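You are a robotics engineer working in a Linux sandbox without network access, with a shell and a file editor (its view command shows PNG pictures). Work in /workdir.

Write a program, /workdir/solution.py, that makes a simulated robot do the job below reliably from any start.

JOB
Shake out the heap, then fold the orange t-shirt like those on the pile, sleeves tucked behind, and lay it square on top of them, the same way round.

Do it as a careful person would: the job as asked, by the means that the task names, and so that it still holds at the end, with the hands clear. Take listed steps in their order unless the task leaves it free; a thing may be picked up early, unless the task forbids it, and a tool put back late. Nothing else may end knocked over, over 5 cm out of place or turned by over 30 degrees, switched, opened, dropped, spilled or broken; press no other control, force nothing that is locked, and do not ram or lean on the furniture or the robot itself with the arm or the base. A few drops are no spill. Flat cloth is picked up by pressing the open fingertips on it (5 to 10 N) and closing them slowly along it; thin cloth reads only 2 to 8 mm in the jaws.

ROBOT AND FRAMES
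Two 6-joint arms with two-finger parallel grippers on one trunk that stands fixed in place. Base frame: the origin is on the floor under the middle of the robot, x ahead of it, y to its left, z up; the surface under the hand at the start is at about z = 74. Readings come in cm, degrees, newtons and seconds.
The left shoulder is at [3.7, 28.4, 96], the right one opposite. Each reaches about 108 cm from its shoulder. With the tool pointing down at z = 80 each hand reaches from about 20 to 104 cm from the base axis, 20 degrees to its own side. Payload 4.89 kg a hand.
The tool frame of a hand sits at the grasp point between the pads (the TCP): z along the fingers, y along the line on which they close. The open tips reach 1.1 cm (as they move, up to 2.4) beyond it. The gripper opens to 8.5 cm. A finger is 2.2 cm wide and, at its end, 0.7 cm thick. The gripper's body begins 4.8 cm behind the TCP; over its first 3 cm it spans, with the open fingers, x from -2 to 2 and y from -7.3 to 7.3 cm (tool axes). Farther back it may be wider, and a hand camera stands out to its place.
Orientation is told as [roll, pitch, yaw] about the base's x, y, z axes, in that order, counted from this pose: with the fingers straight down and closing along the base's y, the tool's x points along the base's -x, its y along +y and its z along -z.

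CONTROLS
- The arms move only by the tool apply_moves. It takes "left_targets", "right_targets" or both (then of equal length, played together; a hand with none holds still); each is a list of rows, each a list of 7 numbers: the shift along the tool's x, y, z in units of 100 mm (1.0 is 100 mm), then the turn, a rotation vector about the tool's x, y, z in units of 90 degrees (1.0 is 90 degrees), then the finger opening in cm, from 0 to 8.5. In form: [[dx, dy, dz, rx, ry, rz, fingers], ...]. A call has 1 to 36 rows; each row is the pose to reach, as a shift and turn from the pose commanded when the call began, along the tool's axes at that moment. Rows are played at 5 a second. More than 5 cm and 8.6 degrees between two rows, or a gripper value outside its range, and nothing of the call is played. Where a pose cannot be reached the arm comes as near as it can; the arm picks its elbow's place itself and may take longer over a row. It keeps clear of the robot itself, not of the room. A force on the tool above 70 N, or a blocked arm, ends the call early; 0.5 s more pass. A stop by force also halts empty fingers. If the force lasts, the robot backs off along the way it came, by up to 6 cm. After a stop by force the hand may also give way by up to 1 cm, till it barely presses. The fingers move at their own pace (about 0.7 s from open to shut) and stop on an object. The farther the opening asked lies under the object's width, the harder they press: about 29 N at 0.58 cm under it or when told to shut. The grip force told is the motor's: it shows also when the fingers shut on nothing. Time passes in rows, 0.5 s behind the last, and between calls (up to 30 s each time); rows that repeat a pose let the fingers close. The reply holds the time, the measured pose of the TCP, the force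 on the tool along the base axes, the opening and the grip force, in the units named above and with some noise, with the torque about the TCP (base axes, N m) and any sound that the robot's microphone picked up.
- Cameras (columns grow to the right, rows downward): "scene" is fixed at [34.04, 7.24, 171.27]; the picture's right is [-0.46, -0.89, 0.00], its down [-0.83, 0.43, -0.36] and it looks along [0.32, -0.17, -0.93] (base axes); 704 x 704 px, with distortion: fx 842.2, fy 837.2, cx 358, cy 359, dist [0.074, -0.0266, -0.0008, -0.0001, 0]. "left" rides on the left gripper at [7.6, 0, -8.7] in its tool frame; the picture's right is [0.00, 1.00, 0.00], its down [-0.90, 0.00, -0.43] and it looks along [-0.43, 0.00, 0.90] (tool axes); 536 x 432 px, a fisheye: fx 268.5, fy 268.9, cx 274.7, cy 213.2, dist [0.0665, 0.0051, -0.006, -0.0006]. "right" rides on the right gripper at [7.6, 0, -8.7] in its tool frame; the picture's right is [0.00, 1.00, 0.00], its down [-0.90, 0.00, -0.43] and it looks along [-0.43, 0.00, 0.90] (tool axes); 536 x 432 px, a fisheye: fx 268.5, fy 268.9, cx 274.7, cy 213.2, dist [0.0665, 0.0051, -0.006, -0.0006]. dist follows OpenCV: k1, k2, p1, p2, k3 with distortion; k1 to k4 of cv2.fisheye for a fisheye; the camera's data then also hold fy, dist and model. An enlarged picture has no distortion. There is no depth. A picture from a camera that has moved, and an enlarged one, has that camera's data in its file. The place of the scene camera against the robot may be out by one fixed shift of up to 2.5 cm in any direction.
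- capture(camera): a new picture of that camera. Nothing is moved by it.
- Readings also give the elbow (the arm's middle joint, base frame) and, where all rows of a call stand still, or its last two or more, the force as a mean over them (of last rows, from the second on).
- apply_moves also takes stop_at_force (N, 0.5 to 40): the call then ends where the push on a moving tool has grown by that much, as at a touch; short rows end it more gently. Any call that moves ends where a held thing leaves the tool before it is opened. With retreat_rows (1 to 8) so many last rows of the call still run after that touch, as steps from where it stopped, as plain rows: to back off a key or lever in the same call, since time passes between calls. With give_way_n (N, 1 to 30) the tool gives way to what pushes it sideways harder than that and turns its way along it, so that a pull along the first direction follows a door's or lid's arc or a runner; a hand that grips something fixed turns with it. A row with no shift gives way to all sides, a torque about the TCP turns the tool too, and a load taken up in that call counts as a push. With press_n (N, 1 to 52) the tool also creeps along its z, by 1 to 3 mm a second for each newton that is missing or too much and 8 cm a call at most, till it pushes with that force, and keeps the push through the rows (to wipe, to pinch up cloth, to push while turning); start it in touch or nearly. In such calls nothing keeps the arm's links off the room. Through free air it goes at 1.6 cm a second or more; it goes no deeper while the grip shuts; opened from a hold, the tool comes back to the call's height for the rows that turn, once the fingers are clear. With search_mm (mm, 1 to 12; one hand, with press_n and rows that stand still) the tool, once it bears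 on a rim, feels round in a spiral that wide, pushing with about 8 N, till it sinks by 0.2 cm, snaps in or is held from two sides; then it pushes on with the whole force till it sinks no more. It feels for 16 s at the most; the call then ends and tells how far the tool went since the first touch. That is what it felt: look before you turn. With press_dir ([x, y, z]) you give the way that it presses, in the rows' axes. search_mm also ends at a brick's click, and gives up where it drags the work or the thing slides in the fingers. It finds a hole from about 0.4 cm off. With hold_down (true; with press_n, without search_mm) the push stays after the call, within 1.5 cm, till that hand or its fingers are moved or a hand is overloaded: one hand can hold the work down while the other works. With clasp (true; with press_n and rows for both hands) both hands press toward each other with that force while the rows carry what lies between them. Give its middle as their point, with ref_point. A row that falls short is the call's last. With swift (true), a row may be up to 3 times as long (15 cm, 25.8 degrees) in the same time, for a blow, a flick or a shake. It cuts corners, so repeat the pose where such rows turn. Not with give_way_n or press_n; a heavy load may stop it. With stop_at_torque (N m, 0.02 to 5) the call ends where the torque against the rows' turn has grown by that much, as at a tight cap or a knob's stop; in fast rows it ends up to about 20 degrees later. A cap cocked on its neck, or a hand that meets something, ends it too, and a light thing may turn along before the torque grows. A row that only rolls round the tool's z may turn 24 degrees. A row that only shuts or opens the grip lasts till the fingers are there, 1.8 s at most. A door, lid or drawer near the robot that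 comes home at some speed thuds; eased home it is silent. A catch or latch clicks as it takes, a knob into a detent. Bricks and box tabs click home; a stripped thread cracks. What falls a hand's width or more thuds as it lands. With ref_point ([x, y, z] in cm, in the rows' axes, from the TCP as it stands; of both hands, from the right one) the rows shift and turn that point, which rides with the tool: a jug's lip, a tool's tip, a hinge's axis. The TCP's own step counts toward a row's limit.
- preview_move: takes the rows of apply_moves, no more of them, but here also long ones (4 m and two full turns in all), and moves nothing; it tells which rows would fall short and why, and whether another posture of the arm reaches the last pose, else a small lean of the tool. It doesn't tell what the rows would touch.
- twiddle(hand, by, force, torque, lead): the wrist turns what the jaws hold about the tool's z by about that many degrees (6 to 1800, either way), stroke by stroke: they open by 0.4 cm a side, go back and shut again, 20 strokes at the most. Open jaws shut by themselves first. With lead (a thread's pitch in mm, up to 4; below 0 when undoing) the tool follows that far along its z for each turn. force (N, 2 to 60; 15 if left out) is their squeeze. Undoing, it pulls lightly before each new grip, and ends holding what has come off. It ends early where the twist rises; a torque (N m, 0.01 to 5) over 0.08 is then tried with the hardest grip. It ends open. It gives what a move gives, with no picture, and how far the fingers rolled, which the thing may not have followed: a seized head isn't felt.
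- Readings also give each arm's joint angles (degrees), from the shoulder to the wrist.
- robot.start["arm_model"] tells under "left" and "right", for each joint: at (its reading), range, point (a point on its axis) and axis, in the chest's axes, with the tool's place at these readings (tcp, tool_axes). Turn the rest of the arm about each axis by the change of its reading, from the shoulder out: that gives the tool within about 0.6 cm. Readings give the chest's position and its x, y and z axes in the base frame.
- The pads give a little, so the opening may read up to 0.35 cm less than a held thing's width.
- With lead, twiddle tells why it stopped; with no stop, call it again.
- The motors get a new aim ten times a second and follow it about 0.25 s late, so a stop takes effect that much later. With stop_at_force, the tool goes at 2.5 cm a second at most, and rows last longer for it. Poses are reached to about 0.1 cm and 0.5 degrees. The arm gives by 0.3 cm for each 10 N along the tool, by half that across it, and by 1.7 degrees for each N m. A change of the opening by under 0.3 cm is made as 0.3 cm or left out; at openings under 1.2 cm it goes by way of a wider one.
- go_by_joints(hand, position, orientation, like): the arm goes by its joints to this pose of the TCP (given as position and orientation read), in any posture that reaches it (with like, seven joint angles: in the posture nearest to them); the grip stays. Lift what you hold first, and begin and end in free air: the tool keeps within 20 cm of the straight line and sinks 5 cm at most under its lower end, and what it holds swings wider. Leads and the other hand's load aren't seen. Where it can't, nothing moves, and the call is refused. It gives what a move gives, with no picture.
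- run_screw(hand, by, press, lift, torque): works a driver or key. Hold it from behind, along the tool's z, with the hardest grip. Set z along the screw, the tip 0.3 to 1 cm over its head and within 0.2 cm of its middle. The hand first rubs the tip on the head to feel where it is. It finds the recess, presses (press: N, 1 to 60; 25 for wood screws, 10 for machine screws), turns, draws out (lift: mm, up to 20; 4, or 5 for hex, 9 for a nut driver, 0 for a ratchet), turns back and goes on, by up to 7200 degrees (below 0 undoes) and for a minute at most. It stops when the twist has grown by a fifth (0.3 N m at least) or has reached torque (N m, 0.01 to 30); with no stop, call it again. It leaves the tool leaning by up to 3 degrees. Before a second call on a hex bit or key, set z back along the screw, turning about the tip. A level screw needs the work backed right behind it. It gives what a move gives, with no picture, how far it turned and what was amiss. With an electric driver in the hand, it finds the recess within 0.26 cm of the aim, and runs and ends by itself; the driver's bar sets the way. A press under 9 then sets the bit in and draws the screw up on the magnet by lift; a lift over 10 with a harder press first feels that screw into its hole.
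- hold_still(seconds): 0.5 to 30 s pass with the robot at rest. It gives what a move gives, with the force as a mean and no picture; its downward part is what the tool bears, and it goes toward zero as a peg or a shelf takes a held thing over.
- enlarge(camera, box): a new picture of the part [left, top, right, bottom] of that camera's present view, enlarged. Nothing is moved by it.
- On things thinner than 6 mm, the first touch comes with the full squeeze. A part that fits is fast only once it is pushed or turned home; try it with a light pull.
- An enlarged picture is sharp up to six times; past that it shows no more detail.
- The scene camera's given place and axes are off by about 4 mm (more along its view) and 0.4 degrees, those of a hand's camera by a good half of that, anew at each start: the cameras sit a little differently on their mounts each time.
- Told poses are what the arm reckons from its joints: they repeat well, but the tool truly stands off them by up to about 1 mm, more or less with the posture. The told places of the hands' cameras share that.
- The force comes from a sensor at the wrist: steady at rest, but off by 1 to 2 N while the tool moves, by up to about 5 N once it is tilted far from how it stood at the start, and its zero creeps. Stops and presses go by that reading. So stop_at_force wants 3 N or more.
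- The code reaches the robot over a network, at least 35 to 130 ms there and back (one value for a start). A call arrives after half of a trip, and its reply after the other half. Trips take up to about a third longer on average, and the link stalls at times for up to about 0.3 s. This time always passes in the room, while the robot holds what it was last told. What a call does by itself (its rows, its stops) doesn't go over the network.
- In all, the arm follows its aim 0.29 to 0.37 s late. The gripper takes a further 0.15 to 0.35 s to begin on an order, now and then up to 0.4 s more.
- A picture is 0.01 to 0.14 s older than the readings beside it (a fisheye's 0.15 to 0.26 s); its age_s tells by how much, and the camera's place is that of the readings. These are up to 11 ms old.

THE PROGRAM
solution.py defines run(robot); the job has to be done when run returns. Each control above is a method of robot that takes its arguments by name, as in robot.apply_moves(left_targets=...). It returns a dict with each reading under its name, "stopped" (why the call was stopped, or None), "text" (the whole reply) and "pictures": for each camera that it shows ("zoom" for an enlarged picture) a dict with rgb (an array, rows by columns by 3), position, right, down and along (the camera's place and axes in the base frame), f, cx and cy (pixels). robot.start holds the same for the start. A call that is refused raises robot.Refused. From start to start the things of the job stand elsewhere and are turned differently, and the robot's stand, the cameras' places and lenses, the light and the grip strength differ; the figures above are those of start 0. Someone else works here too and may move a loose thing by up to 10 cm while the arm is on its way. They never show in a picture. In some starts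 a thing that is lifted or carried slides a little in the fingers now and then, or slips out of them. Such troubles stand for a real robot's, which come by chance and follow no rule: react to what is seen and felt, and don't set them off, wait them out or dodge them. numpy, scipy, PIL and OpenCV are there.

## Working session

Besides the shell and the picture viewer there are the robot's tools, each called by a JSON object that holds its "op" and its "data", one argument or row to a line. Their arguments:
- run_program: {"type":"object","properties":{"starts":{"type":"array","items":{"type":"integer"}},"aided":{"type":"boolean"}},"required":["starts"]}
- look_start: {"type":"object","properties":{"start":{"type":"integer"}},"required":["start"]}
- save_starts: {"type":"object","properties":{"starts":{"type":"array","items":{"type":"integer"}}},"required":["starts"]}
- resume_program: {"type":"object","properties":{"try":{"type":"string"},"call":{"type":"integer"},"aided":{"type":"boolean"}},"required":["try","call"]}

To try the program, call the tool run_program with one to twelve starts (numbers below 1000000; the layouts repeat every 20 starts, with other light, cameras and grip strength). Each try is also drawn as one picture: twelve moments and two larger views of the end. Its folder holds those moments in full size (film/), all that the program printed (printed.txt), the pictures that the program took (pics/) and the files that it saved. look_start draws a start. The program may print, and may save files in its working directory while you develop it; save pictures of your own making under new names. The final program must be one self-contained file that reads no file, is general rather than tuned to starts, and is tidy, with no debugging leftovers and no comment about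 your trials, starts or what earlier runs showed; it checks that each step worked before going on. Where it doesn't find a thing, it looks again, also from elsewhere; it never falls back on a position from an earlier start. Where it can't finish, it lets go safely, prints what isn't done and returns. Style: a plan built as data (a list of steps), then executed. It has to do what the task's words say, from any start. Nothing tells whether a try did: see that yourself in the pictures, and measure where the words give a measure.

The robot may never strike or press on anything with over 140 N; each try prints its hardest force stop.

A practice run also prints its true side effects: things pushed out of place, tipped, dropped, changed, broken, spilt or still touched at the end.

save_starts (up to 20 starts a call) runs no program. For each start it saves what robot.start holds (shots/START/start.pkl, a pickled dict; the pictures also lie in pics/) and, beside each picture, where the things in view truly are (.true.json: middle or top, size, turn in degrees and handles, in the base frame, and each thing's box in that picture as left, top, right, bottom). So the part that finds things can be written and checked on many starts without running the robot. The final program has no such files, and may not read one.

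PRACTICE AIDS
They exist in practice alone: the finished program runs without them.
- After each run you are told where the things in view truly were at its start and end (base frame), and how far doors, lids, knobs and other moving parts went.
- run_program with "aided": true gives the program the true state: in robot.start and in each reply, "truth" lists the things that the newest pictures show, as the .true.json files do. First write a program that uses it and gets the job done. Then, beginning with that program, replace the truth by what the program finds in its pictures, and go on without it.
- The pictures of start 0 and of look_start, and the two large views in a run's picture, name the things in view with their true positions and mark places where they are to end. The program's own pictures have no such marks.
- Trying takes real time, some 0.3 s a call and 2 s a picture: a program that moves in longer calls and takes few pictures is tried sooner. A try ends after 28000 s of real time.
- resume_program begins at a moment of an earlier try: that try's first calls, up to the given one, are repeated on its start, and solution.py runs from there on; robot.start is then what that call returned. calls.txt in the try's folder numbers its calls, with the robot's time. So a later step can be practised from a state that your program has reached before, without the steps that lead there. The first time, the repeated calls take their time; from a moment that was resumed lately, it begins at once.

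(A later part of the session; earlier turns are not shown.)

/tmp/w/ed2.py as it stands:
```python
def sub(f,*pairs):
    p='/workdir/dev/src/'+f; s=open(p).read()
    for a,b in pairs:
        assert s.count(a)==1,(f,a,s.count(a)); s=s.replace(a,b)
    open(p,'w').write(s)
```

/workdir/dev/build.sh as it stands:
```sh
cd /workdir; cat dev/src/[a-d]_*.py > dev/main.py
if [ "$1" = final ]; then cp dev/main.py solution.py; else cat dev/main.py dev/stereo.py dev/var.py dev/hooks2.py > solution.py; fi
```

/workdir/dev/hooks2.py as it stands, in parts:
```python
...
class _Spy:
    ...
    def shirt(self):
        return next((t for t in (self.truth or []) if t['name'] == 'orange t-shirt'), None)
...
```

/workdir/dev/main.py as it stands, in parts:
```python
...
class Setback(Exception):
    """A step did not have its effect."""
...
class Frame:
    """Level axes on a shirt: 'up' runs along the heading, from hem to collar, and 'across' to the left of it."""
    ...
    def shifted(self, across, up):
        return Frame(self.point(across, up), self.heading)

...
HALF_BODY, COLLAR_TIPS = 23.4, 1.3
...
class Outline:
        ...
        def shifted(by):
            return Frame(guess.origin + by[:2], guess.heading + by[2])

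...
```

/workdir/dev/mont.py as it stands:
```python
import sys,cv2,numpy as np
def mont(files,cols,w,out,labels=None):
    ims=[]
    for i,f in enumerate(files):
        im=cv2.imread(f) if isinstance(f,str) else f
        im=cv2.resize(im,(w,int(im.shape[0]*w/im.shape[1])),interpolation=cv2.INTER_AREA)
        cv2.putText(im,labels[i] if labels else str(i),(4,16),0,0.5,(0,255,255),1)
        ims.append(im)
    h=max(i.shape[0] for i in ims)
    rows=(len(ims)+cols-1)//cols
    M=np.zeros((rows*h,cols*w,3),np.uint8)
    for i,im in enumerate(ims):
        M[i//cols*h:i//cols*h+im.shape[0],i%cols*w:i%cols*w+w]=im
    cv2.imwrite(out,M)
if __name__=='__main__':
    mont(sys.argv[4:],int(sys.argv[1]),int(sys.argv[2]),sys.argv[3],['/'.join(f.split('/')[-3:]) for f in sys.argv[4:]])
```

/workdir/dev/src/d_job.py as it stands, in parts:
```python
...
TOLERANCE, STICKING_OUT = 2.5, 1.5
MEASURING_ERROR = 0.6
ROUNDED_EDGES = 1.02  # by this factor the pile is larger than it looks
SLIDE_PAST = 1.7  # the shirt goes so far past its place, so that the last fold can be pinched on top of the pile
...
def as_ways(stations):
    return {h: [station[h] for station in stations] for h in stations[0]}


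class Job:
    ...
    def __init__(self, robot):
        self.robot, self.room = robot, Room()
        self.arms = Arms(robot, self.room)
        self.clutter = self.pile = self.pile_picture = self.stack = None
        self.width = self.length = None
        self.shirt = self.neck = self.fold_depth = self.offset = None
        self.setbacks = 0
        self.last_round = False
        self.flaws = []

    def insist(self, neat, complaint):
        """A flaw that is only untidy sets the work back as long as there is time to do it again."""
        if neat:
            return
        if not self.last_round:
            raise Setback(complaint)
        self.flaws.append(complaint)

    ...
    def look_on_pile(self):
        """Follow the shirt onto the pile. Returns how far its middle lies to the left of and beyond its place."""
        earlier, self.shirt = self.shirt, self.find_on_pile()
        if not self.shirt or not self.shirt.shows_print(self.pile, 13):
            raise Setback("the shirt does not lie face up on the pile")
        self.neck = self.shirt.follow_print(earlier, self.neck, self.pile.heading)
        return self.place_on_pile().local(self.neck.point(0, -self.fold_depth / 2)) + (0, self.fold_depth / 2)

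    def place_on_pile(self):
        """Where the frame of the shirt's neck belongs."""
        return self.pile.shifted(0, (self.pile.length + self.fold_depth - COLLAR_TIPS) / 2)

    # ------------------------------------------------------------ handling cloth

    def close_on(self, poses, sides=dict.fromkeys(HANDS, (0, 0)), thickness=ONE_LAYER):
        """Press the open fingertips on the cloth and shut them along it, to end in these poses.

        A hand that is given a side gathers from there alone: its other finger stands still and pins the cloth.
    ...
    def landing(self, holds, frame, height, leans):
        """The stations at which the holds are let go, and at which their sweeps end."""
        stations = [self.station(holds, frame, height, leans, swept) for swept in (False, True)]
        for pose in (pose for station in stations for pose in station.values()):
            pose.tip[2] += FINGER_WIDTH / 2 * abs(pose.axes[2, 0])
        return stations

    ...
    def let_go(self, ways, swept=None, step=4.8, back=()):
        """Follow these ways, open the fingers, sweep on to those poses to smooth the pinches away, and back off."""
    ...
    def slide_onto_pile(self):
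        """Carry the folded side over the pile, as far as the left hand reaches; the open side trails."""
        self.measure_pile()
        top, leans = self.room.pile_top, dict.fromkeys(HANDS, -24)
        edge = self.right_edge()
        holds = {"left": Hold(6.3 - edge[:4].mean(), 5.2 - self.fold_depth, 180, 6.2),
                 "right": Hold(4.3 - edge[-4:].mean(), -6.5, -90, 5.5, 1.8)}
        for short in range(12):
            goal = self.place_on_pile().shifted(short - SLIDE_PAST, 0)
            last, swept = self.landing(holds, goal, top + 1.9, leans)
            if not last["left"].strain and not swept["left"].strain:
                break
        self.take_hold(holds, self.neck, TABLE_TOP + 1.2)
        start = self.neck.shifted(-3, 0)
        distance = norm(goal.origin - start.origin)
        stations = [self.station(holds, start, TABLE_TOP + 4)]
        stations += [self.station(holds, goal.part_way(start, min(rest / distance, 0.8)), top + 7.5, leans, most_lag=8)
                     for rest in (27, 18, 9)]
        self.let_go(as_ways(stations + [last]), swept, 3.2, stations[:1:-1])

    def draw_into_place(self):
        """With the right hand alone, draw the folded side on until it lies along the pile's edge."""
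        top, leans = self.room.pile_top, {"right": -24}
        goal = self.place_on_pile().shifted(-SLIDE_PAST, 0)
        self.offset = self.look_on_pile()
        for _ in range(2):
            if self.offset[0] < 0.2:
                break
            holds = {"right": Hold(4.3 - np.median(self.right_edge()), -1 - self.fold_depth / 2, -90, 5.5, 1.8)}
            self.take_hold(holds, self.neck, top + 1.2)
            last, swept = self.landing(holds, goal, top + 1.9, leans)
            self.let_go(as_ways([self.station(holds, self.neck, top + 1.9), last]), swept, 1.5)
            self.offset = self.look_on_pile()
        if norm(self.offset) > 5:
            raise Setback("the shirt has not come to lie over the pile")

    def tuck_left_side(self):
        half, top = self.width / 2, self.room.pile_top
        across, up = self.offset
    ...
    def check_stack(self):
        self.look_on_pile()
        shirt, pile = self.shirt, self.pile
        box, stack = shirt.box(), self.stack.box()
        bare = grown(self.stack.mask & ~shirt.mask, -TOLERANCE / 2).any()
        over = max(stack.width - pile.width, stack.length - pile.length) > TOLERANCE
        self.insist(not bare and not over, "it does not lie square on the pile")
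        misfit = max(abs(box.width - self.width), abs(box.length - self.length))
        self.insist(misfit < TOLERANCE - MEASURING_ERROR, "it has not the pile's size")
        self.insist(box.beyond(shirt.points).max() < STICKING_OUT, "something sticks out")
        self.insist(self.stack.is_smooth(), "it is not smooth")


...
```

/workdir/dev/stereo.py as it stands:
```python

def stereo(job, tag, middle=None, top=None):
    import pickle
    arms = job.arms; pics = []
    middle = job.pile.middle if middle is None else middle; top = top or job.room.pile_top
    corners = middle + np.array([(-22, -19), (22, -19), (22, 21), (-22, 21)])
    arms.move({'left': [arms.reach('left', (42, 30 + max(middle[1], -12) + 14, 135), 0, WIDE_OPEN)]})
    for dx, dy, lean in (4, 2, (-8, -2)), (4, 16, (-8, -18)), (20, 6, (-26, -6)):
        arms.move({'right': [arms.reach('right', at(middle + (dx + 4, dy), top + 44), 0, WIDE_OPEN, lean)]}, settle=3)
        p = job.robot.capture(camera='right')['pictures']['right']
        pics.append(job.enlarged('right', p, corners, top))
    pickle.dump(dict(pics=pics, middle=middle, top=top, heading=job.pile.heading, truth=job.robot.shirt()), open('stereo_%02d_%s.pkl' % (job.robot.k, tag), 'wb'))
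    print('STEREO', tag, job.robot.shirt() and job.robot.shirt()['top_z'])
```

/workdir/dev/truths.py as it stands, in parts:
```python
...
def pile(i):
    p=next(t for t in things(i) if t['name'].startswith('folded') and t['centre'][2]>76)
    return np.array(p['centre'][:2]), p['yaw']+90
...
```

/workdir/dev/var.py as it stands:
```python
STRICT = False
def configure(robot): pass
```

```bash
cd /workdir; cat /tmp/w/ed2.py; cat > /tmp/w/e50.py <<'E'
import sys; sys.path.insert(0,'/tmp/w')
from ed2 import sub
sub('d_job.py',
("MEASURING_ERROR = 0.6","MEASURING_ERROR = 0.5"),
("self.shirt = self.neck = self.fold_depth = self.offset = None","self.shirt = self.neck = self.fold_depth = self.slide_goal = self.offset = None"),
('''        return self.pile.shifted(0, (self.pile.length + self.fold_depth - COLLAR_TIPS) / 2)
''','''        return self.pile.shifted(0, (self.pile.length + self.fold_depth - COLLAR_TIPS) / 2)

    def overhangs(self):
        """How far the shirt reaches past the pile's right, near, left and far edge."""
        local = Frame(self.pile.middle, self.pile.heading).local(self.shirt.points)
        return np.r_[-local.min(0), local.max(0)] - np.tile((self.width, self.length), 2) / 2
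'''),
('''        for short in range(12):
            goal = self.place_on_pile().shifted(short - SLIDE_PAST, 0)
''','''        self.slide_goal = self.place_on_pile().shifted(0.5 * max(edge.max() - self.width / 2, 0) - SLIDE_PAST, 0)
        for short in range(12):
            goal = self.slide_goal.shifted(short, 0)
'''),
('''        goal = self.place_on_pile().shifted(-SLIDE_PAST, 0)
        self.offset = self.look_on_pile()
''','''        self.offset = self.look_on_pile()
'''),
('''            last, swept = self.landing(holds, goal, top + 1.9, leans)
            self.let_go(as_ways([self.station''','''            last, swept = self.landing(holds, self.slide_goal, top + 1.9, leans)
            self.let_go(as_ways([self.station'''),
('''            raise Setback("the shirt has not come to lie over the pile")
''','''            raise Setback("the shirt has not come to lie over the pile")
        right, near, _, far = self.overhangs()
        self.insist(right < TOLERANCE and max(abs(near), abs(far)) < 0.7 * TOLERANCE, "it lies askew over the pile")
'''),
('''        self.insist(not bare and not over, "it does not lie square on the pile")
''','''        off = np.abs(self.overhangs()).max() > TOLERANCE - MEASURING_ERROR
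        self.insist(not (bare or over or off), "it does not lie square on the pile")
'''),
)
E
python3 /tmp/w/e50.py; diff -r dev/src_v044 dev/src; sh dev/build.sh; time bash /tmp/w/fk.sh 3 19 7 2>&1 | tail -30
```

```text
def sub(f,*pairs):
    p='/workdir/dev/src/'+f; s=open(p).read()
    for a,b in pairs:
        assert s.count(a)==1,(f,a,s.count(a)); s=s.replace(a,b)
    open(p,'w').write(s)
diff -r dev/src_v044/d_job.py dev/src/d_job.py
4c4
< MEASURING_ERROR = 0.6
---
> MEASURING_ERROR = 0.5
34c34
<         self.shirt = self.neck = self.fold_depth = self.offset = None
---
>         self.shirt = self.neck = self.fold_depth = self.slide_goal = self.offset = None
144a145,149
>     def overhangs(self):
>         """How far the shirt reaches past the pile's right, near, left and far edge."""
>         local = Frame(self.pile.middle, self.pile.heading).local(self.shirt.points)
>         return np.r_[-local.min(0), local.max(0)] - np.tile((self.width, self.length), 2) / 2
> 
436c441
<         self.arms.move(as_ways(stations(start, [(0.3, 0.34), (0.65, 0.67), (1, 1)])), 4, settle=2)
---
>         self.arms.move(as_ways(stations(start, [(0, 0), (0.3, 0.34), (0.65, 0.67), (1, 1)])), 4, settle=2)
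457a463
>         self.slide_goal = self.place_on_pile().shifted(0.5 * max(edge.max() - self.width / 2, 0) - SLIDE_PAST, 0)
459c465
<             goal = self.place_on_pile().shifted(short - SLIDE_PAST, 0)
---
>             goal = self.slide_goal.shifted(short, 0)
474d479
<         goal = self.place_on_pile().shifted(-SLIDE_PAST, 0)
481c486
<             last, swept = self.landing(holds, goal, top + 1.9, leans)
---
>             last, swept = self.landing(holds, self.slide_goal, top + 1.9, leans)
485a491,492
>         right, near, _, far = self.overhangs()
>         self.insist(right < TOLERANCE and max(abs(near), abs(far)) < 0.7 * TOLERANCE, "it lies askew over the pile")
518c525,526
<         self.insist(not bare and not over, "it does not lie square on the pile")
---
>         off = np.abs(self.overhangs()).max() > TOLERANCE - MEASURING_ERROR
>         self.insist(not (bare or over or off), "it does not lie square on the pile")
== 3
FLAW the fold is not at the pile's length
   #113 rows 14 t 263.2 +3.5 real 0 L [44.2, -48.4, 100.9] [-32, -3, 2] o0.70  R [69.7, -49.5, 101.0] [-26, 11, 22] o0.70    !! ARMS r8 w3-w2 1.8
The shirt lies folded on the pile.
== 19
FLAW the fold is not at the pile's length
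   #111 rows 3 t 261.4 +1.3 real 0 R [42.4, -69.0, 81.1] [0, 0, 0] o5.50  {'stop_at_force': 20}  !! WALL r1 right body 0.7
   #112 rows 8 t 263.7 +2.3 real 0 R [42.5, -66.3, 81.2] [0, 0, 0] o0.70  {'press_n': 7}  !! WALL r0 right body 0.7
   #114 rows 7 t 267.5 +2.1 real 0 R [42.0, -68.3, 91.7] [-32, 0, 0] o4.30    !! WALL r3 right body 0.9
   #125 rows 36 t 300.6 +7.9 real 0 R [43.9, -68.8, 87.1] [0, -4, 0] o4.00    !! WALL r35 right body 0.9
   #126 rows 36 t 308.5 +7.9 real 0 R [46.9, -52.0, 87.1] [0, 0, 0] o4.00    !! WALL r0 right body 0.9
The shirt lies folded on the pile.
== 7
FLAW the fold is not at the pile's length
   #107 rows 12 t 250.1 +3.1 real 0 L [31.3, -40.1, 87.4] [1, -24, -94] o4.30  R [56.4, -43.5, 87.4] [-24, -1, -3] o4.30    !! WALL r3 right body -0.1
The shirt lies folded on the pile.
real	0m35.811s
user	0m51.277s
sys	0m0.624s
```

```bash
cd /workdir; sh dev/build.sh final; cp -r dev/src dev/src_v048; awk 'length>120' solution.py; grep -n -i 'truth\|pickle\|open(' solution.py; python3 -c "import solution; print(len(solution.PLAN))"; python3 -m pyflakes solution.py 2>&1 | head
```

```text
11
python3.13: No module named pyflakes
```

{"op": "run_program", "data": {
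  "starts": [201,202,203,208,210,214,215,217,231,238,224,226],
  "aided": false
}}

```text
start 201: the program ran to its end; ended at 535 s after 203 calls; force stops 0; side effects: none; picture: runs/048_start201/film.png
truly, at the start (base frame, cm): orange t-shirt middle [53.2, -11.7, 78.4], its own corners (two of the hem, then the upper outer ends) [[43.8, -12.5, 74.4], [54.2, -9.9, 74.2], [45.2, -24.3, 75.2], [46.3, -5.8, 74.1]], the middle of its top edge [64.1, -14.9, 74.5], 12% lying open; folded orange t-shirt middle [46.0, -46.1, 76.9], turned -95.0 degrees; folded orange t-shirt middle [47.7, -46.4, 74.9], turned -98.0 degrees
truly, at the end (base frame, cm): orange t-shirt middle [44.6, -47.0, 79.1], its own corners (two of the hem, then the upper outer ends) [[57.0, -46.6, 78.1], [56.3, -53.0, 78.8], [51.5, -42.3, 78.0], [50.5, -48.8, 78.4]], the middle of its top edge [62.1, -48.0, 78.1], 28% lying open
Could not pull the shirt open: stopped in row 8 (right hand): the held thing left the tool; the commanded pose is now the measured one
The shirt lies folded on the pile.

start 202: the program ran to its end; ended at 814 s after 312 calls; force stops 0; side effects: none; picture: runs/048_start202/film.png
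truly, at the start (base frame, cm): orange t-shirt middle [53.2, -14.2, 79.4], its own corners (two of the hem, then the upper outer ends) [[45.0, -10.2, 74.2], [47.5, -12.0, 74.2], [44.4, -19.0, 76.6], [45.5, -18.3, 74.1]], the middle of its top edge [56.2, -15.2, 82.7], 10% lying open; folded orange t-shirt middle [40.8, -44.3, 76.9], turned -95.0 degrees; folded orange t-shirt middle [42.4, -44.6, 74.9], turned -98.0 degrees
truly, at the end (base frame, cm): orange t-shirt middle [40.4, -45.0, 79.1], its own corners (two of the hem, then the upper outer ends) [[53.7, -47.9, 79.0], [49.6, -51.4, 78.7], [43.0, -42.4, 78.8], [50.7, -46.7, 78.0]], the middle of its top edge [58.2, -46.7, 78.1], 29% lying open
Could not see that it lies square on the pile: it is not smooth
The shirt lies folded on the pile.

start 203: the program ran to its end; ended at 386 s after 141 calls; force stops 0; side effects: none; picture: runs/048_start203/film.png
truly, at the start (base frame, cm): orange t-shirt middle [63.2, -6.7, 78.4], its own corners (two of the hem, then the upper outer ends) [[53.8, -7.6, 74.4], [64.2, -4.9, 74.2], [55.1, -19.3, 75.2], [56.3, -0.8, 74.1]], the middle of its top edge [74.1, -9.9, 74.5], 12% lying open; folded orange t-shirt middle [57.7, -40.3, 76.9], turned -87.0 degrees; folded orange t-shirt middle [59.2, -39.6, 74.9], turned -90.0 degrees; blue banana plug middle [64.5, 59.4, 74.7], turned -90.0 degrees; black banana plug middle [68.5, 60.7, 74.7], turned -90.0 degrees; bench voltmeter middle [79.2, 61.0, 76.0], turned -90.0 degrees; yellow banana plug middle [56.5, 58.7, 74.7], turned -90.0 degrees
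truly, at the end (base frame, cm): orange t-shirt middle [55.6, -41.7, 79.3], its own corners (two of the hem, then the upper outer ends) [[56.6, -34.4, 78.2], [67.0, -43.9, 79.0], [58.8, -39.4, 78.3], [61.5, -39.4, 80.1]], the middle of its top edge [74.5, -38.4, 78.1], 28% lying open
The shirt lies folded on the pile.

start 208: the program ran to its end; ended at 344 s after 126 calls; force stops 0; side effects: none; picture: runs/048_start208/film.png
truly, at the start (base frame, cm): orange t-shirt middle [54.9, -16.2, 78.4], its own corners (two of the hem, then the upper outer ends) [[64.2, -15.4, 74.4], [53.8, -18.1, 74.2], [62.9, -3.7, 75.2], [61.7, -22.2, 74.1]], the middle of its top edge [43.9, -13.1, 74.5], 12% lying open; folded orange t-shirt middle [42.0, -43.7, 76.9], turned -95.0 degrees; folded orange t-shirt middle [43.7, -44.0, 74.9], turned -97.0 degrees; white shirt tub middle [81.4, -48.9, 78.2], turned -100.0 degrees
truly, at the end (base frame, cm): orange t-shirt middle [41.4, -44.6, 79.2], its own corners (two of the hem, then the upper outer ends) [[57.1, -45.4, 78.1], [51.4, -48.3, 78.7], [45.0, -44.3, 79.0], [47.7, -41.0, 78.0]], the middle of its top edge [58.4, -43.8, 78.4], 27% lying open
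The shirt lies folded on the pile.

start 210: the program ran to its end; ended at 403 s after 148 calls; force stops 0; side effects: none; picture: runs/048_start210/film.png
truly, at the start (base frame, cm): orange t-shirt middle [54.8, -8.8, 79.4], its own corners (two of the hem, then the upper outer ends) [[63.0, -12.8, 74.2], [60.5, -11.0, 74.2], [63.6, -4.0, 76.6], [62.5, -4.7, 74.1]], the middle of its top edge [51.8, -7.8, 82.7], 10% lying open; folded orange t-shirt middle [44.0, -40.5, 76.9], turned -87.0 degrees; folded orange t-shirt middle [45.5, -39.8, 74.9], turned -90.0 degrees; white shirt tub middle [82.0, -44.0, 78.2], turned -77.0 degrees
truly, at the end (base frame, cm): orange t-shirt middle [42.2, -42.5, 79.2], its own corners (two of the hem, then the upper outer ends) [[39.1, -31.2, 78.1], [54.9, -48.1, 78.4], [46.0, -44.7, 78.4], [50.9, -40.0, 78.5]], the middle of its top edge [59.9, -40.3, 78.1], 28% lying open
The shirt lies folded on the pile.

start 214: the program ran to its end; ended at 548 s after 208 calls; force stops 0; side effects: none; picture: runs/048_start214/film.png
truly, at the start (base frame, cm): orange t-shirt middle [53.2, -9.2, 79.4], its own corners (two of the hem, then the upper outer ends) [[45.0, -5.2, 74.2], [47.5, -7.0, 74.2], [44.4, -14.0, 76.6], [45.5, -13.3, 74.1]], the middle of its top edge [56.2, -10.2, 82.7], 10% lying open; white shirt tub middle [84.0, -41.7, 78.2], turned -86.0 degrees; folded orange t-shirt middle [41.9, -42.1, 76.9], turned -88.0 degrees; folded orange t-shirt middle [43.6, -41.6, 74.9], turned -91.0 degrees
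truly, at the end (base frame, cm): orange t-shirt middle [40.8, -42.8, 79.1], its own corners (two of the hem, then the upper outer ends) [[53.7, -39.9, 78.5], [50.1, -48.3, 78.5], [47.9, -37.5, 78.0], [49.9, -44.0, 78.5]], the middle of its top edge [58.2, -42.3, 78.1], 28% lying open
The shirt lies folded on the pile.

start 215: the program ran to its end; ended at 639 s after 245 calls; force stops 0; side effects: none; picture: runs/048_start215/film.png
truly, at the start (base frame, cm): orange t-shirt middle [59.8, -13.8, 79.4], its own corners (two of the hem, then the upper outer ends) [[68.0, -17.7, 74.2], [65.5, -15.9, 74.2], [68.6, -8.9, 76.6], [67.5, -9.7, 74.1]], the middle of its top edge [56.8, -12.8, 82.7], 10% lying open; folded orange t-shirt middle [49.3, -45.6, 76.9], turned -93.0 degrees; folded orange t-shirt middle [51.0, -45.6, 74.9], turned -96.0 degrees
truly, at the end (base frame, cm): orange t-shirt middle [48.3, -45.6, 79.1], its own corners (two of the hem, then the upper outer ends) [[60.4, -45.6, 78.1], [59.7, -51.4, 79.0], [56.6, -41.5, 78.2], [54.5, -47.4, 78.5]], the middle of its top edge [66.0, -46.9, 78.1], 29% lying open
Could not pull the shirt open: the shirt stays bunched
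Could not pull the shirt open: the shirt stays bunched
The shirt lies folded on the pile.

start 217: the program ran to its end; ended at 812 s after 304 calls; force stops 0; side effects: none; picture: runs/048_start217/film.png
truly, at the start (base frame, cm): orange t-shirt middle [59.8, -8.8, 79.4], its own corners (two of the hem, then the upper outer ends) [[68.0, -12.7, 74.2], [65.5, -10.9, 74.2], [68.6, -3.9, 76.6], [67.5, -4.7, 74.1]], the middle of its top edge [56.8, -7.8, 82.7], 10% lying open; folded orange t-shirt middle [53.4, -43.4, 76.9], turned -91.0 degrees; folded orange t-shirt middle [55.1, -43.2, 74.9], turned -93.0 degrees; white shirt tub middle [90.1, -45.5, 78.2], turned -91.0 degrees
truly, at the end (base frame, cm): orange t-shirt middle [51.6, -45.4, 79.3], its own corners (two of the hem, then the upper outer ends) [[45.9, -31.6, 78.1], [62.0, -51.1, 78.9], [55.9, -42.5, 79.0], [61.7, -43.3, 78.2]], the middle of its top edge [71.5, -43.8, 78.1], 29% lying open
Could not see that it lies square on the pile: it does not lie square on the pile
The shirt lies folded on the pile.

start 231: the program ran to its end; ended at 311 s after 114 calls; force stops 0; side effects: none; picture: runs/048_start231/film.png
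truly, at the start (base frame, cm): orange t-shirt middle [59.8, -13.8, 79.4], its own corners (two of the hem, then the upper outer ends) [[68.0, -17.7, 74.2], [65.5, -15.9, 74.2], [68.6, -8.9, 76.6], [67.5, -9.7, 74.1]], the middle of its top edge [56.8, -12.8, 82.7], 10% lying open; folded orange t-shirt middle [44.7, -44.8, 76.9], turned -88.0 degrees; folded orange t-shirt middle [46.5, -44.3, 74.9], turned -91.0 degrees; white shirt tub middle [86.6, -49.7, 78.2], turned -89.0 degrees
truly, at the end (base frame, cm): orange t-shirt middle [43.5, -45.8, 79.1], its own corners (two of the hem, then the upper outer ends) [[60.8, -43.3, 78.2], [53.9, -48.3, 78.4], [48.9, -38.3, 78.0], [49.3, -45.9, 78.4]], the middle of its top edge [60.6, -44.9, 78.6], 27% lying open
The shirt lies folded on the pile.

start 238: the program ran to its end; ended at 404 s after 148 calls; force stops 0; side effects: none; picture: runs/048_start238/film.png
truly, at the start (base frame, cm): orange t-shirt middle [64.9, -21.2, 78.4], its own corners (two of the hem, then the upper outer ends) [[74.2, -20.4, 74.4], [63.8, -23.1, 74.2], [72.9, -8.7, 75.2], [71.7, -27.2, 74.1]], the middle of its top edge [53.9, -18.1, 74.5], 12% lying open; folded orange t-shirt middle [53.3, -51.6, 76.9], turned -99.0 degrees; folded orange t-shirt middle [54.8, -51.5, 74.9], turned -102.0 degrees
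truly, at the end (base frame, cm): orange t-shirt middle [49.8, -52.9, 79.3], its own corners (two of the hem, then the upper outer ends) [[51.9, -37.9, 78.1], [61.8, -57.3, 78.1], [53.9, -51.0, 79.1], [56.3, -47.5, 78.8]], the middle of its top edge [68.5, -53.5, 78.1], 27% lying open
The shirt lies folded on the pile.

start 224: the program ran to its end; ended at 1618 s after 598 calls; force stops 0; side effects: none; picture: runs/048_start224/film.png
truly, at the start (base frame, cm): orange t-shirt middle [64.8, -23.8, 79.4], its own corners (two of the hem, then the upper outer ends) [[73.0, -27.7, 74.2], [70.5, -25.9, 74.2], [73.6, -18.9, 76.6], [72.5, -19.7, 74.1]], the middle of its top edge [61.8, -22.8, 82.7], 10% lying open; folded orange t-shirt middle [51.7, -54.5, 76.9], turned -93.0 degrees; folded orange t-shirt middle [53.4, -54.7, 74.9], turned -96.0 degrees
truly, at the end (base frame, cm): orange t-shirt middle [50.3, -56.0, 79.1], its own corners (two of the hem, then the upper outer ends) [[64.3, -55.8, 78.1], [58.6, -61.1, 78.5], [56.2, -49.8, 78.0], [59.3, -58.2, 78.8]], the middle of its top edge [67.7, -56.8, 78.1], 28% lying open
Could not see that it lies square on the pile: it does not lie square on the pile
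Could not see that it lies square on the pile: it does not lie square on the pile
Could not pull the shirt open: the shirt stays bunched
Could not lay it flat and face up: the shirt does not lie flat and face up
The shirt lies folded on the pile.

start 226: the program ran to its end; ended at 466 s after 173 calls; force stops 1, the hardest at 70 N; side effects: none; picture: runs/048_start226/film.png
truly, at the start (base frame, cm): orange t-shirt middle [59.8, -13.8, 79.4], its own corners (two of the hem, then the upper outer ends) [[68.0, -17.8, 74.2], [65.5, -16.0, 74.2], [68.6, -9.0, 76.6], [67.5, -9.7, 74.1]], the middle of its top edge [56.8, -12.8, 82.7], 10% lying open; folded orange t-shirt middle [45.6, -45.0, 76.9], turned -92.0 degrees; folded orange t-shirt middle [47.3, -45.0, 74.9], turned -95.0 degrees
truly, at the end (base frame, cm): orange t-shirt middle [44.7, -47.4, 79.4], its own corners (two of the hem, then the upper outer ends) [[47.4, -34.6, 78.1], [55.1, -54.4, 78.9], [47.1, -47.8, 79.1], [53.6, -42.5, 79.5]], the middle of its top edge [62.8, -46.2, 78.1], 27% lying open
Could not pull the shirt open: stopped in row 21 (right hand): the force on the tool passed its limit at 70 N (the readings are from after the stop); the commanded pose is now the measured one
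The shirt lies folded on the pile.
```

```bash
cd /workdir; python3 /tmp/w/judge.py 048; python3 /tmp/w/off0.py 048
```

```text
201 left -1.1..-0.7 right -0.4..0.8 near -1.2..-0.6 far -1.1 | box 27.6 x 35.3 turn -0.6 out 0.7 crease 0.8
202 left -1.3..0.0 right -0.1..0.5 near -1.5..0.2 far 0.4 | box 27.9 x 36.9 turn -1.8 out 0.5 crease 0.0
203 left -1.0..-0.3 right -0.5..0.9 near -1.4..-1.0 far 0.9 | box 28.3 x 36.8 turn 1.6 out 0.7 crease 2.8
208 left -1.2..-0.2 right 0.1..0.7 near -1.7..-0.9 far -0.5 | box 28.4 x 35.7 turn -0.8 out 0.4 crease 1.9
210 left -1.3..-0.5 right 0.8..1.5 near -1.3..0.1 far -0.5 | box 28.7 x 36.2 turn -1.0 out 0.9 crease 3.2
214 left -1.0..0.3 right -1.0..0.6 near -1.5..0.5 far -1.5 | box 27.9 x 35.7 turn -2.8 out 0.4 crease 0.2
215 left -0.6..0.6 right -1.1..-0.0 near -1.6..-0.6 far 0.0 | box 28.3 x 36.1 turn -2.2 out 0.4 crease 0.1
217 left -1.3..-0.9 right 1.0..1.6 near -1.7..0.2 far 1.1 | box 28.7 x 38.4 turn 0.4 out 0.4 crease 0.1
224 left -2.3..-0.5 right 0.5..1.6 near -1.9..1.0 far -1.1 | box 28.1 x 36.3 turn -2.7 out 0.7 crease 0.5
226 left -1.9..-1.2 right 1.0..2.0 near -3.5..-1.6 far 0.6 | box 28.2 x 36.2 turn -1.2 out 0.5 crease 1.6
231 left -1.3..-0.7 right -0.3..0.1 near -2.2..-0.4 far -0.3 | box 27.4 x 35.4 turn -0.7 out 1.2 crease 1.7
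238 left -0.6..0.1 right -0.3..1.0 near -1.0..0.7 far -2.0 | box 28.8 x 35.5 turn 0.7 out 0.6 crease 0.4
048_start201
   table depth 34.6 edge [14.2 14.4 14.6 15.1 15.  14.8] fold [34.7 34.6 34.6 34.5 34.7 34.9] head -0.5
   222 mid [-0.4 -0.4] turn -1.3 box 35.7 x 35.5 stack 35.7 x 35.6 bare 1.0 L/R/N/F [ 6.7  1.1  0.2 -0.4] span [7.8 0.1]
   236 mid [0.3 0.5] turn -2.2 box 27.6 x 35.4 stack 27.6 x 35.5 bare 1.0 L/R/N/F [-0.8  0.8 -0.5 -0.2] span [-0.1 -0.5]
   245 mid [0.2 0.4] turn -1.7 box 27.8 x 35.4 stack 27.8 x 35.6 bare 0.5 L/R/N/F [-0.8  0.8 -0.6 -0.2] span [-0.1 -0.6]
048_start202
   table depth 35.8 edge [15.5 15.9 15.9 16.1 15.8 15.7] fold [35.  35.2 35.4 35.8 35.8 35.7] head -0.7
   178 mid [ 0.3 -0.6] turn -0.8 box 35.5 x 35.9 stack 36.3 x 36.0 bare 1.5 L/R/N/F [6.7 1.6 0.1 0.2] span [8.4 0.3]
   187 mid [ 0.1 -0.4] turn 0.4 box 35.3 x 35.9 stack 35.5 x 35.9 bare 1.5 L/R/N/F [6.7 1.9 0.  0.2] span [8.6 0.2]
   197 mid [0.4 0.1] turn -3.0 box 28.4 x 36.1 stack 28.4 x 36.3 bare 0.5 L/R/N/F [ 0.7  1.6 -0.7  0.2] span [ 2.2 -0.3]
   206 mid [0.6 0. ] turn -2.5 box 28.4 x 36.3 stack 28.4 x 36.3 bare 0.5 L/R/N/F [ 0.6  1.6 -0.6  0.4] span [ 2.2 -0.2]
   218 mid [0.6 0.1] turn -2.5 box 28.4 x 36.3 stack 28.4 x 36.3 bare 0.5 L/R/N/F [ 0.6  1.6 -0.6  0.4] span [ 2.2 -0.2]
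   table depth 36.4 edge [14.1 14.2 14.4 14.5 14.7 14.5] fold [35.5 36.3 36.5 36.6 36.3 36.1] head 0.2
   343 mid [-0.6 -0.3] turn -0.8 box 34.9 x 36.8 stack 35.6 x 37.2 bare 2.0 L/R/N/F [ 6.7  0.8 -0.3  0.6] span [7.5 0.5]
   353 mid [0.3 0.2] turn -2.3 box 28.1 x 36.5 stack 28.0 x 36.6 bare 1.4 L/R/N/F [-0.1  0.4 -0.2  0.5] span [0.3 0.5]
   362 mid [0.5 0. ] turn -0.8 box 28.1 x 36.7 stack 28.1 x 36.9 bare 1.4 L/R/N/F [-0.2  0.5 -0.2  0.7] span [0.3 0.6]
048_start203
   table depth 36.1 edge [14.7 15.4 15.6 15.2 14.6 14.1] fold [35.3 35.9 36.1 36.  36.1 35.5] head -0.9
   153 mid [-0.8 -0.1] turn 1.2 box 35.9 x 37.0 stack 35.9 x 37.2 bare 0.5 L/R/N/F [6.7 1.8 0.4 0.8] span [8.5 1.4]
   167 mid [-0.   0.7] turn 0.5 box 28.2 x 37.0 stack 28.3 x 37.1 bare 2.0 L/R/N/F [-0.5  1.2 -0.2  0.9] span [0.7 0.9]
   176 mid [0.2 0.8] turn 1.8 box 28.2 x 36.7 stack 28.3 x 36.8 bare 1.6 L/R/N/F [-0.5  1.2 -0.4  0.8] span [0.7 0.7]
048_start208
   table depth 35.2 edge [14.6 14.9 14.9 15.4 15.5 15. ] fold [34.5 34.6 34.9 35.2 35.2 35. ] head 0.4
   140 mid [-0.6 -0.6] turn 0.0 box 36.3 x 35.3 stack 36.3 x 35.5 bare 0.5 L/R/N/F [ 6.7  1.8 -0.5 -0.2] span [ 8.5 -0.5]
   151 mid [-0.1  0.9] turn -1.8 box 28.2 x 34.6 stack 28.4 x 35.7 bare 2.1 L/R/N/F [-0.3  1.1 -0.5 -0.3] span [ 0.8 -0.6]
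   161 mid [0.4 0.5] turn -1.4 box 28.0 x 35.2 stack 28.4 x 36.0 bare 1.8 L/R/N/F [-0.3  1.  -0.6 -0. ] span [ 0.7 -0.4]
048_start210
   table depth 35.5 edge [15.4 15.  14.8 14.9 14.8 14.6] fold [35.3 35.4 35.5 35.6 35.2 35.3] head 1.0
   165 mid [-1.3  0.4] turn -2.1 box 36.2 x 36.6 stack 36.2 x 36.6 bare 0.5 L/R/N/F [ 6.7  1.6 -0.6  0.7] span [8.3 0.1]
   176 mid [-0.3  0.7] turn -1.7 box 28.4 x 36.2 stack 28.7 x 36.4 bare 1.5 L/R/N/F [-0.5  1.   0.2  0.1] span [0.5 0.5]
   185 mid [-0.6  0.7] turn -1.8 box 28.4 x 36.2 stack 28.7 x 36.3 bare 1.8 L/R/N/F [-0.5  1.   0.2  0.3] span [0.5 0.5]
048_start214
   table depth 35.7 edge [14.4 14.6 14.8 14.9 15.1 15. ] fold [35.  35.4 35.8 35.7 35.6 35.5] head -1.0
   231 mid [-0.3 -0.2] turn -3.0 box 34.9 x 36.3 stack 34.9 x 36.3 bare 0.5 L/R/N/F [ 6.7  0.5 -0.   0.5] span [7.2 0.5]
   241 mid [-0.2  0.1] turn -3.5 box 27.7 x 35.8 stack 27.7 x 35.8 bare 0.7 L/R/N/F [-0.1  1.   0.2 -0.4] span [ 0.9 -0.2]
   250 mid [-0.2  0.1] turn -3.8 box 27.9 x 35.7 stack 27.9 x 35.7 bare 0.5 L/R/N/F [-0.3  1.   0.2 -0.4] span [ 0.6 -0.2]
048_start215
   table depth 35.7 edge [13.1 13.6 13.5 13.7 14.1 14.3] fold [35.3 35.5 35.7 35.9 35.4 35.1] head 2.0
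   269 mid [-1.5 -0.9] turn -1.4 box 35.1 x 36.5 stack 35.1 x 36.5 bare 0.5 L/R/N/F [ 6.7  0.2 -0.   0.1] span [6.9 0.1]
   282 mid [-0.5  0.1] turn -1.9 box 28.1 x 36.1 stack 28.1 x 36.2 bare 1.0 L/R/N/F [ 0.3  0.2 -0.4  0.3] span [ 0.4 -0.1]
   291 mid [-0.5  0.1] turn -1.7 box 28.3 x 35.8 stack 28.3 x 36.1 bare 1.0 L/R/N/F [ 0.2  0.2 -0.4  0.1] span [ 0.4 -0.1]
048_start217
   table depth 35.2 edge [15.3 14.9 15.  14.8 14.6 14.4] fold [35.2 35.3 35.1 35.2 35.  34.8] head 0.7
   204 mid [-0.6 -0.4] turn 2.1 box 36.7 x 36.8 stack 36.7 x 37.1 bare 0.5 L/R/N/F [ 6.7  2.1  0.3 -0.1] span [8.8 0.5]
   215 mid [-1.   0.9] turn 3.0 box 27.2 x 35.5 stack 28.9 x 35.6 bare 2.0 L/R/N/F [-0.7  2.1 -0.5 -0.2] span [ 1.4 -0.7]
   224 mid [-1.4  0.8] turn 3.3 box 27.5 x 35.5 stack 29.2 x 35.8 bare 2.6 L/R/N/F [-1.4  2.1 -0.7 -0.2] span [ 1.4 -0.7]
   235 mid [-1.4  0.8] turn 3.4 box 27.5 x 35.5 stack 28.9 x 35.8 bare 2.5 L/R/N/F [-1.4  2.1 -0.8 -0.2] span [ 1.4 -0.7]
   table depth 36.9 edge [13.7 13.8 14.1 14.2 14.  14.1] fold [36.3 36.7 37.  36.9 36.7 36.6] head 1.0
   335 mid [-1.5 -0.1] turn 0.3 box 36.2 x 37.2 stack 36.2 x 37.5 bare 0.5 L/R/N/F [ 6.7  1.4 -0.   0.9] span [8.1 0.9]
   344 mid [-0.5  0.4] turn 0.7 box 28.4 x 38.2 stack 28.4 x 38.2 bare 1.0 L/R/N/F [-0.3  1.3  0.4  1.3] span [1.  1.7]
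   353 mid [-0.8  0.4] turn 1.6 box 28.4 x 38.1 stack 28.7 x 38.4 bare 1.1 L/R/N/F [-0.6  1.3  0.6  1.1] span [0.7 1.9]
048_start224
   table depth 36.4 edge [14.3 14.6 14.7 14.1 14.2 14.3] fold [35.1 36.  36.4 36.5 36.4 36.1] head 1.4
   138 mid [-0.1 -1. ] turn 1.7 box 34.9 x 36.5 stack 35.0 x 36.8 bare 1.0 L/R/N/F [6.7 0.8 0.4 0.6] span [7.6 1. ]
   149 mid [-0.  -0.4] turn 0.6 box 26.5 x 36.2 stack 27.4 x 36.4 bare 2.1 L/R/N/F [-0.6  0.8  0.5  0.3] span [0.5 1. ]
   159 mid [-0.1 -0.4] turn -0.8 box 27.5 x 36.1 stack 27.5 x 36.4 bare 2.7 L/R/N/F [-0.6  1.1  0.2  0.3] span [0.7 0.8]
   170 mid [-0.  -0.4] turn -0.8 box 27.5 x 36.1 stack 27.5 x 36.4 bare 2.7 L/R/N/F [-0.6  1.1  0.2  0.3] span [0.7 0.8]
   table depth 35.2 edge [14.1 14.4 14.7 14.9 15.2 15.2] fold [34.9 35.2 35.2 35.5 34.7 35. ] head 0.1
   296 mid [-0.2 -0.7] turn 1.0 box 35.7 x 36.2 stack 35.7 x 36.5 bare 0.5 L/R/N/F [ 6.7  0.8  0.6 -0.6] span [7.5 0.2]
   305 mid [-0.   0.1] turn -0.9 box 27.1 x 36.1 stack 28.4 x 36.3 bare 2.5 L/R/N/F [-0.5  1.   0.5 -0.2] span [0.7 0.6]
   314 mid [-0.1  0.3] turn -0.8 box 27.7 x 36.1 stack 28.4 x 36.1 bare 2.9 L/R/N/F [-0.5  1.   0.5 -0.1] span [0.7 0.6]
   326 mid [-0.1  0.3] turn -0.8 box 27.7 x 36.1 stack 28.4 x 36.3 bare 2.9 L/R/N/F [-0.6  1.   0.5 -0.1] span [0.7 0.6]
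   table depth 35.1 edge [13.8 14.1 14.4 14.4 14.2 14.2] fold [34.9 34.9 35.2 35.2 35.  35.3] head 0.3
   641 mid [-0.6 -0.6] turn 0.5 box 35.6 x 35.9 stack 35.6 x 35.9 bare 0.5 L/R/N/F [ 6.7  0.8  0.1 -0.1] span [7.5 0.1]
   651 mid [-0.1 -0.4] turn -0.3 box 28.0 x 36.6 stack 28.1 x 36.4 bare 1.8 L/R/N/F [-0.4  0.5  0.4 -0.2] span [0.2 0.2]
   659 mid [-0.4 -0.4] turn -1.0 box 28.2 x 36.5 stack 28.1 x 36.3 bare 1.4 L/R/N/F [-0.3  0.7  0.4 -0.1] span [0.3 0.2]
048_start226
   table depth 34.7 edge [13.5 13.6 13.8 14.2 14.3 14.4] fold [34.1 34.5 34.7 34.6 34.3 34.7] head 1.6
   193 mid [-1.  -0.3] turn -1.2 box 35.7 x 35.7 stack 35.7 x 35.7 bare 0.5 L/R/N/F [ 6.7  0.8 -0.7 -0.3] span [ 7.5 -1. ]
   203 mid [-0.6  0.3] turn -1.1 box 27.2 x 35.5 stack 28.0 x 35.8 bare 1.5 L/R/N/F [-0.3  0.3 -0.7 -0.6] span [-0.  -1.1]
   212 mid [-1.   0.3] turn 0.2 box 27.3 x 36.0 stack 28.2 x 36.2 bare 1.5 L/R/N/F [-0.3  0.8 -0.5 -0.4] span [ 0.5 -0.6]
048_start231
   table depth 34.4 edge [14.3 14.1 14.1 14.1 14.1 14.1] fold [34.5 34.1 34.1 34.1 34.4 34.6] head 0.2
   124 mid [-0.3 -0.6] turn -2.9 box 34.7 x 34.8 stack 34.7 x 35.0 bare 0.5 L/R/N/F [ 6.7 -0.2  0.4  0. ] span [6.5 0.4]
   135 mid [-0.5 -0.4] turn -3.3 box 26.2 x 35.4 stack 27.4 x 35.5 bare 1.8 L/R/N/F [-0.8  0.2  0.3 -0.2] span [-0.4  0.4]
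   145 mid [-0.4 -0.6] turn -3.1 box 26.7 x 35.7 stack 27.7 x 35.5 bare 1.5 L/R/N/F [-0.8  0.3  0.3  0.1] span [-0.2  0.4]
048_start238
   table depth 35.4 edge [14.6 14.9 15.  15.2 15.  14.8] fold [35.1 35.4 35.2 35.3 35.1 35.1] head 0.5
   164 mid [-0.6 -1.1] turn 3.2 box 36.3 x 36.3 stack 36.3 x 36.3 bare 0.7 L/R/N/F [ 6.7  1.9  1.2 -1.2] span [8.6 0.2]
   174 mid [-0.3 -0.5] turn 1.3 box 28.6 x 35.5 stack 28.5 x 35.6 bare 1.8 L/R/N/F [-0.6  1.8  0.2 -1. ] span [ 1.3 -0.8]
   184 mid [-0.6 -0.5] turn 1.5 box 28.1 x 35.3 stack 28.8 x 35.5 bare 2.0 L/R/N/F [-0.6  1.7  0.2 -1. ] span [ 1.2 -0.8]
```

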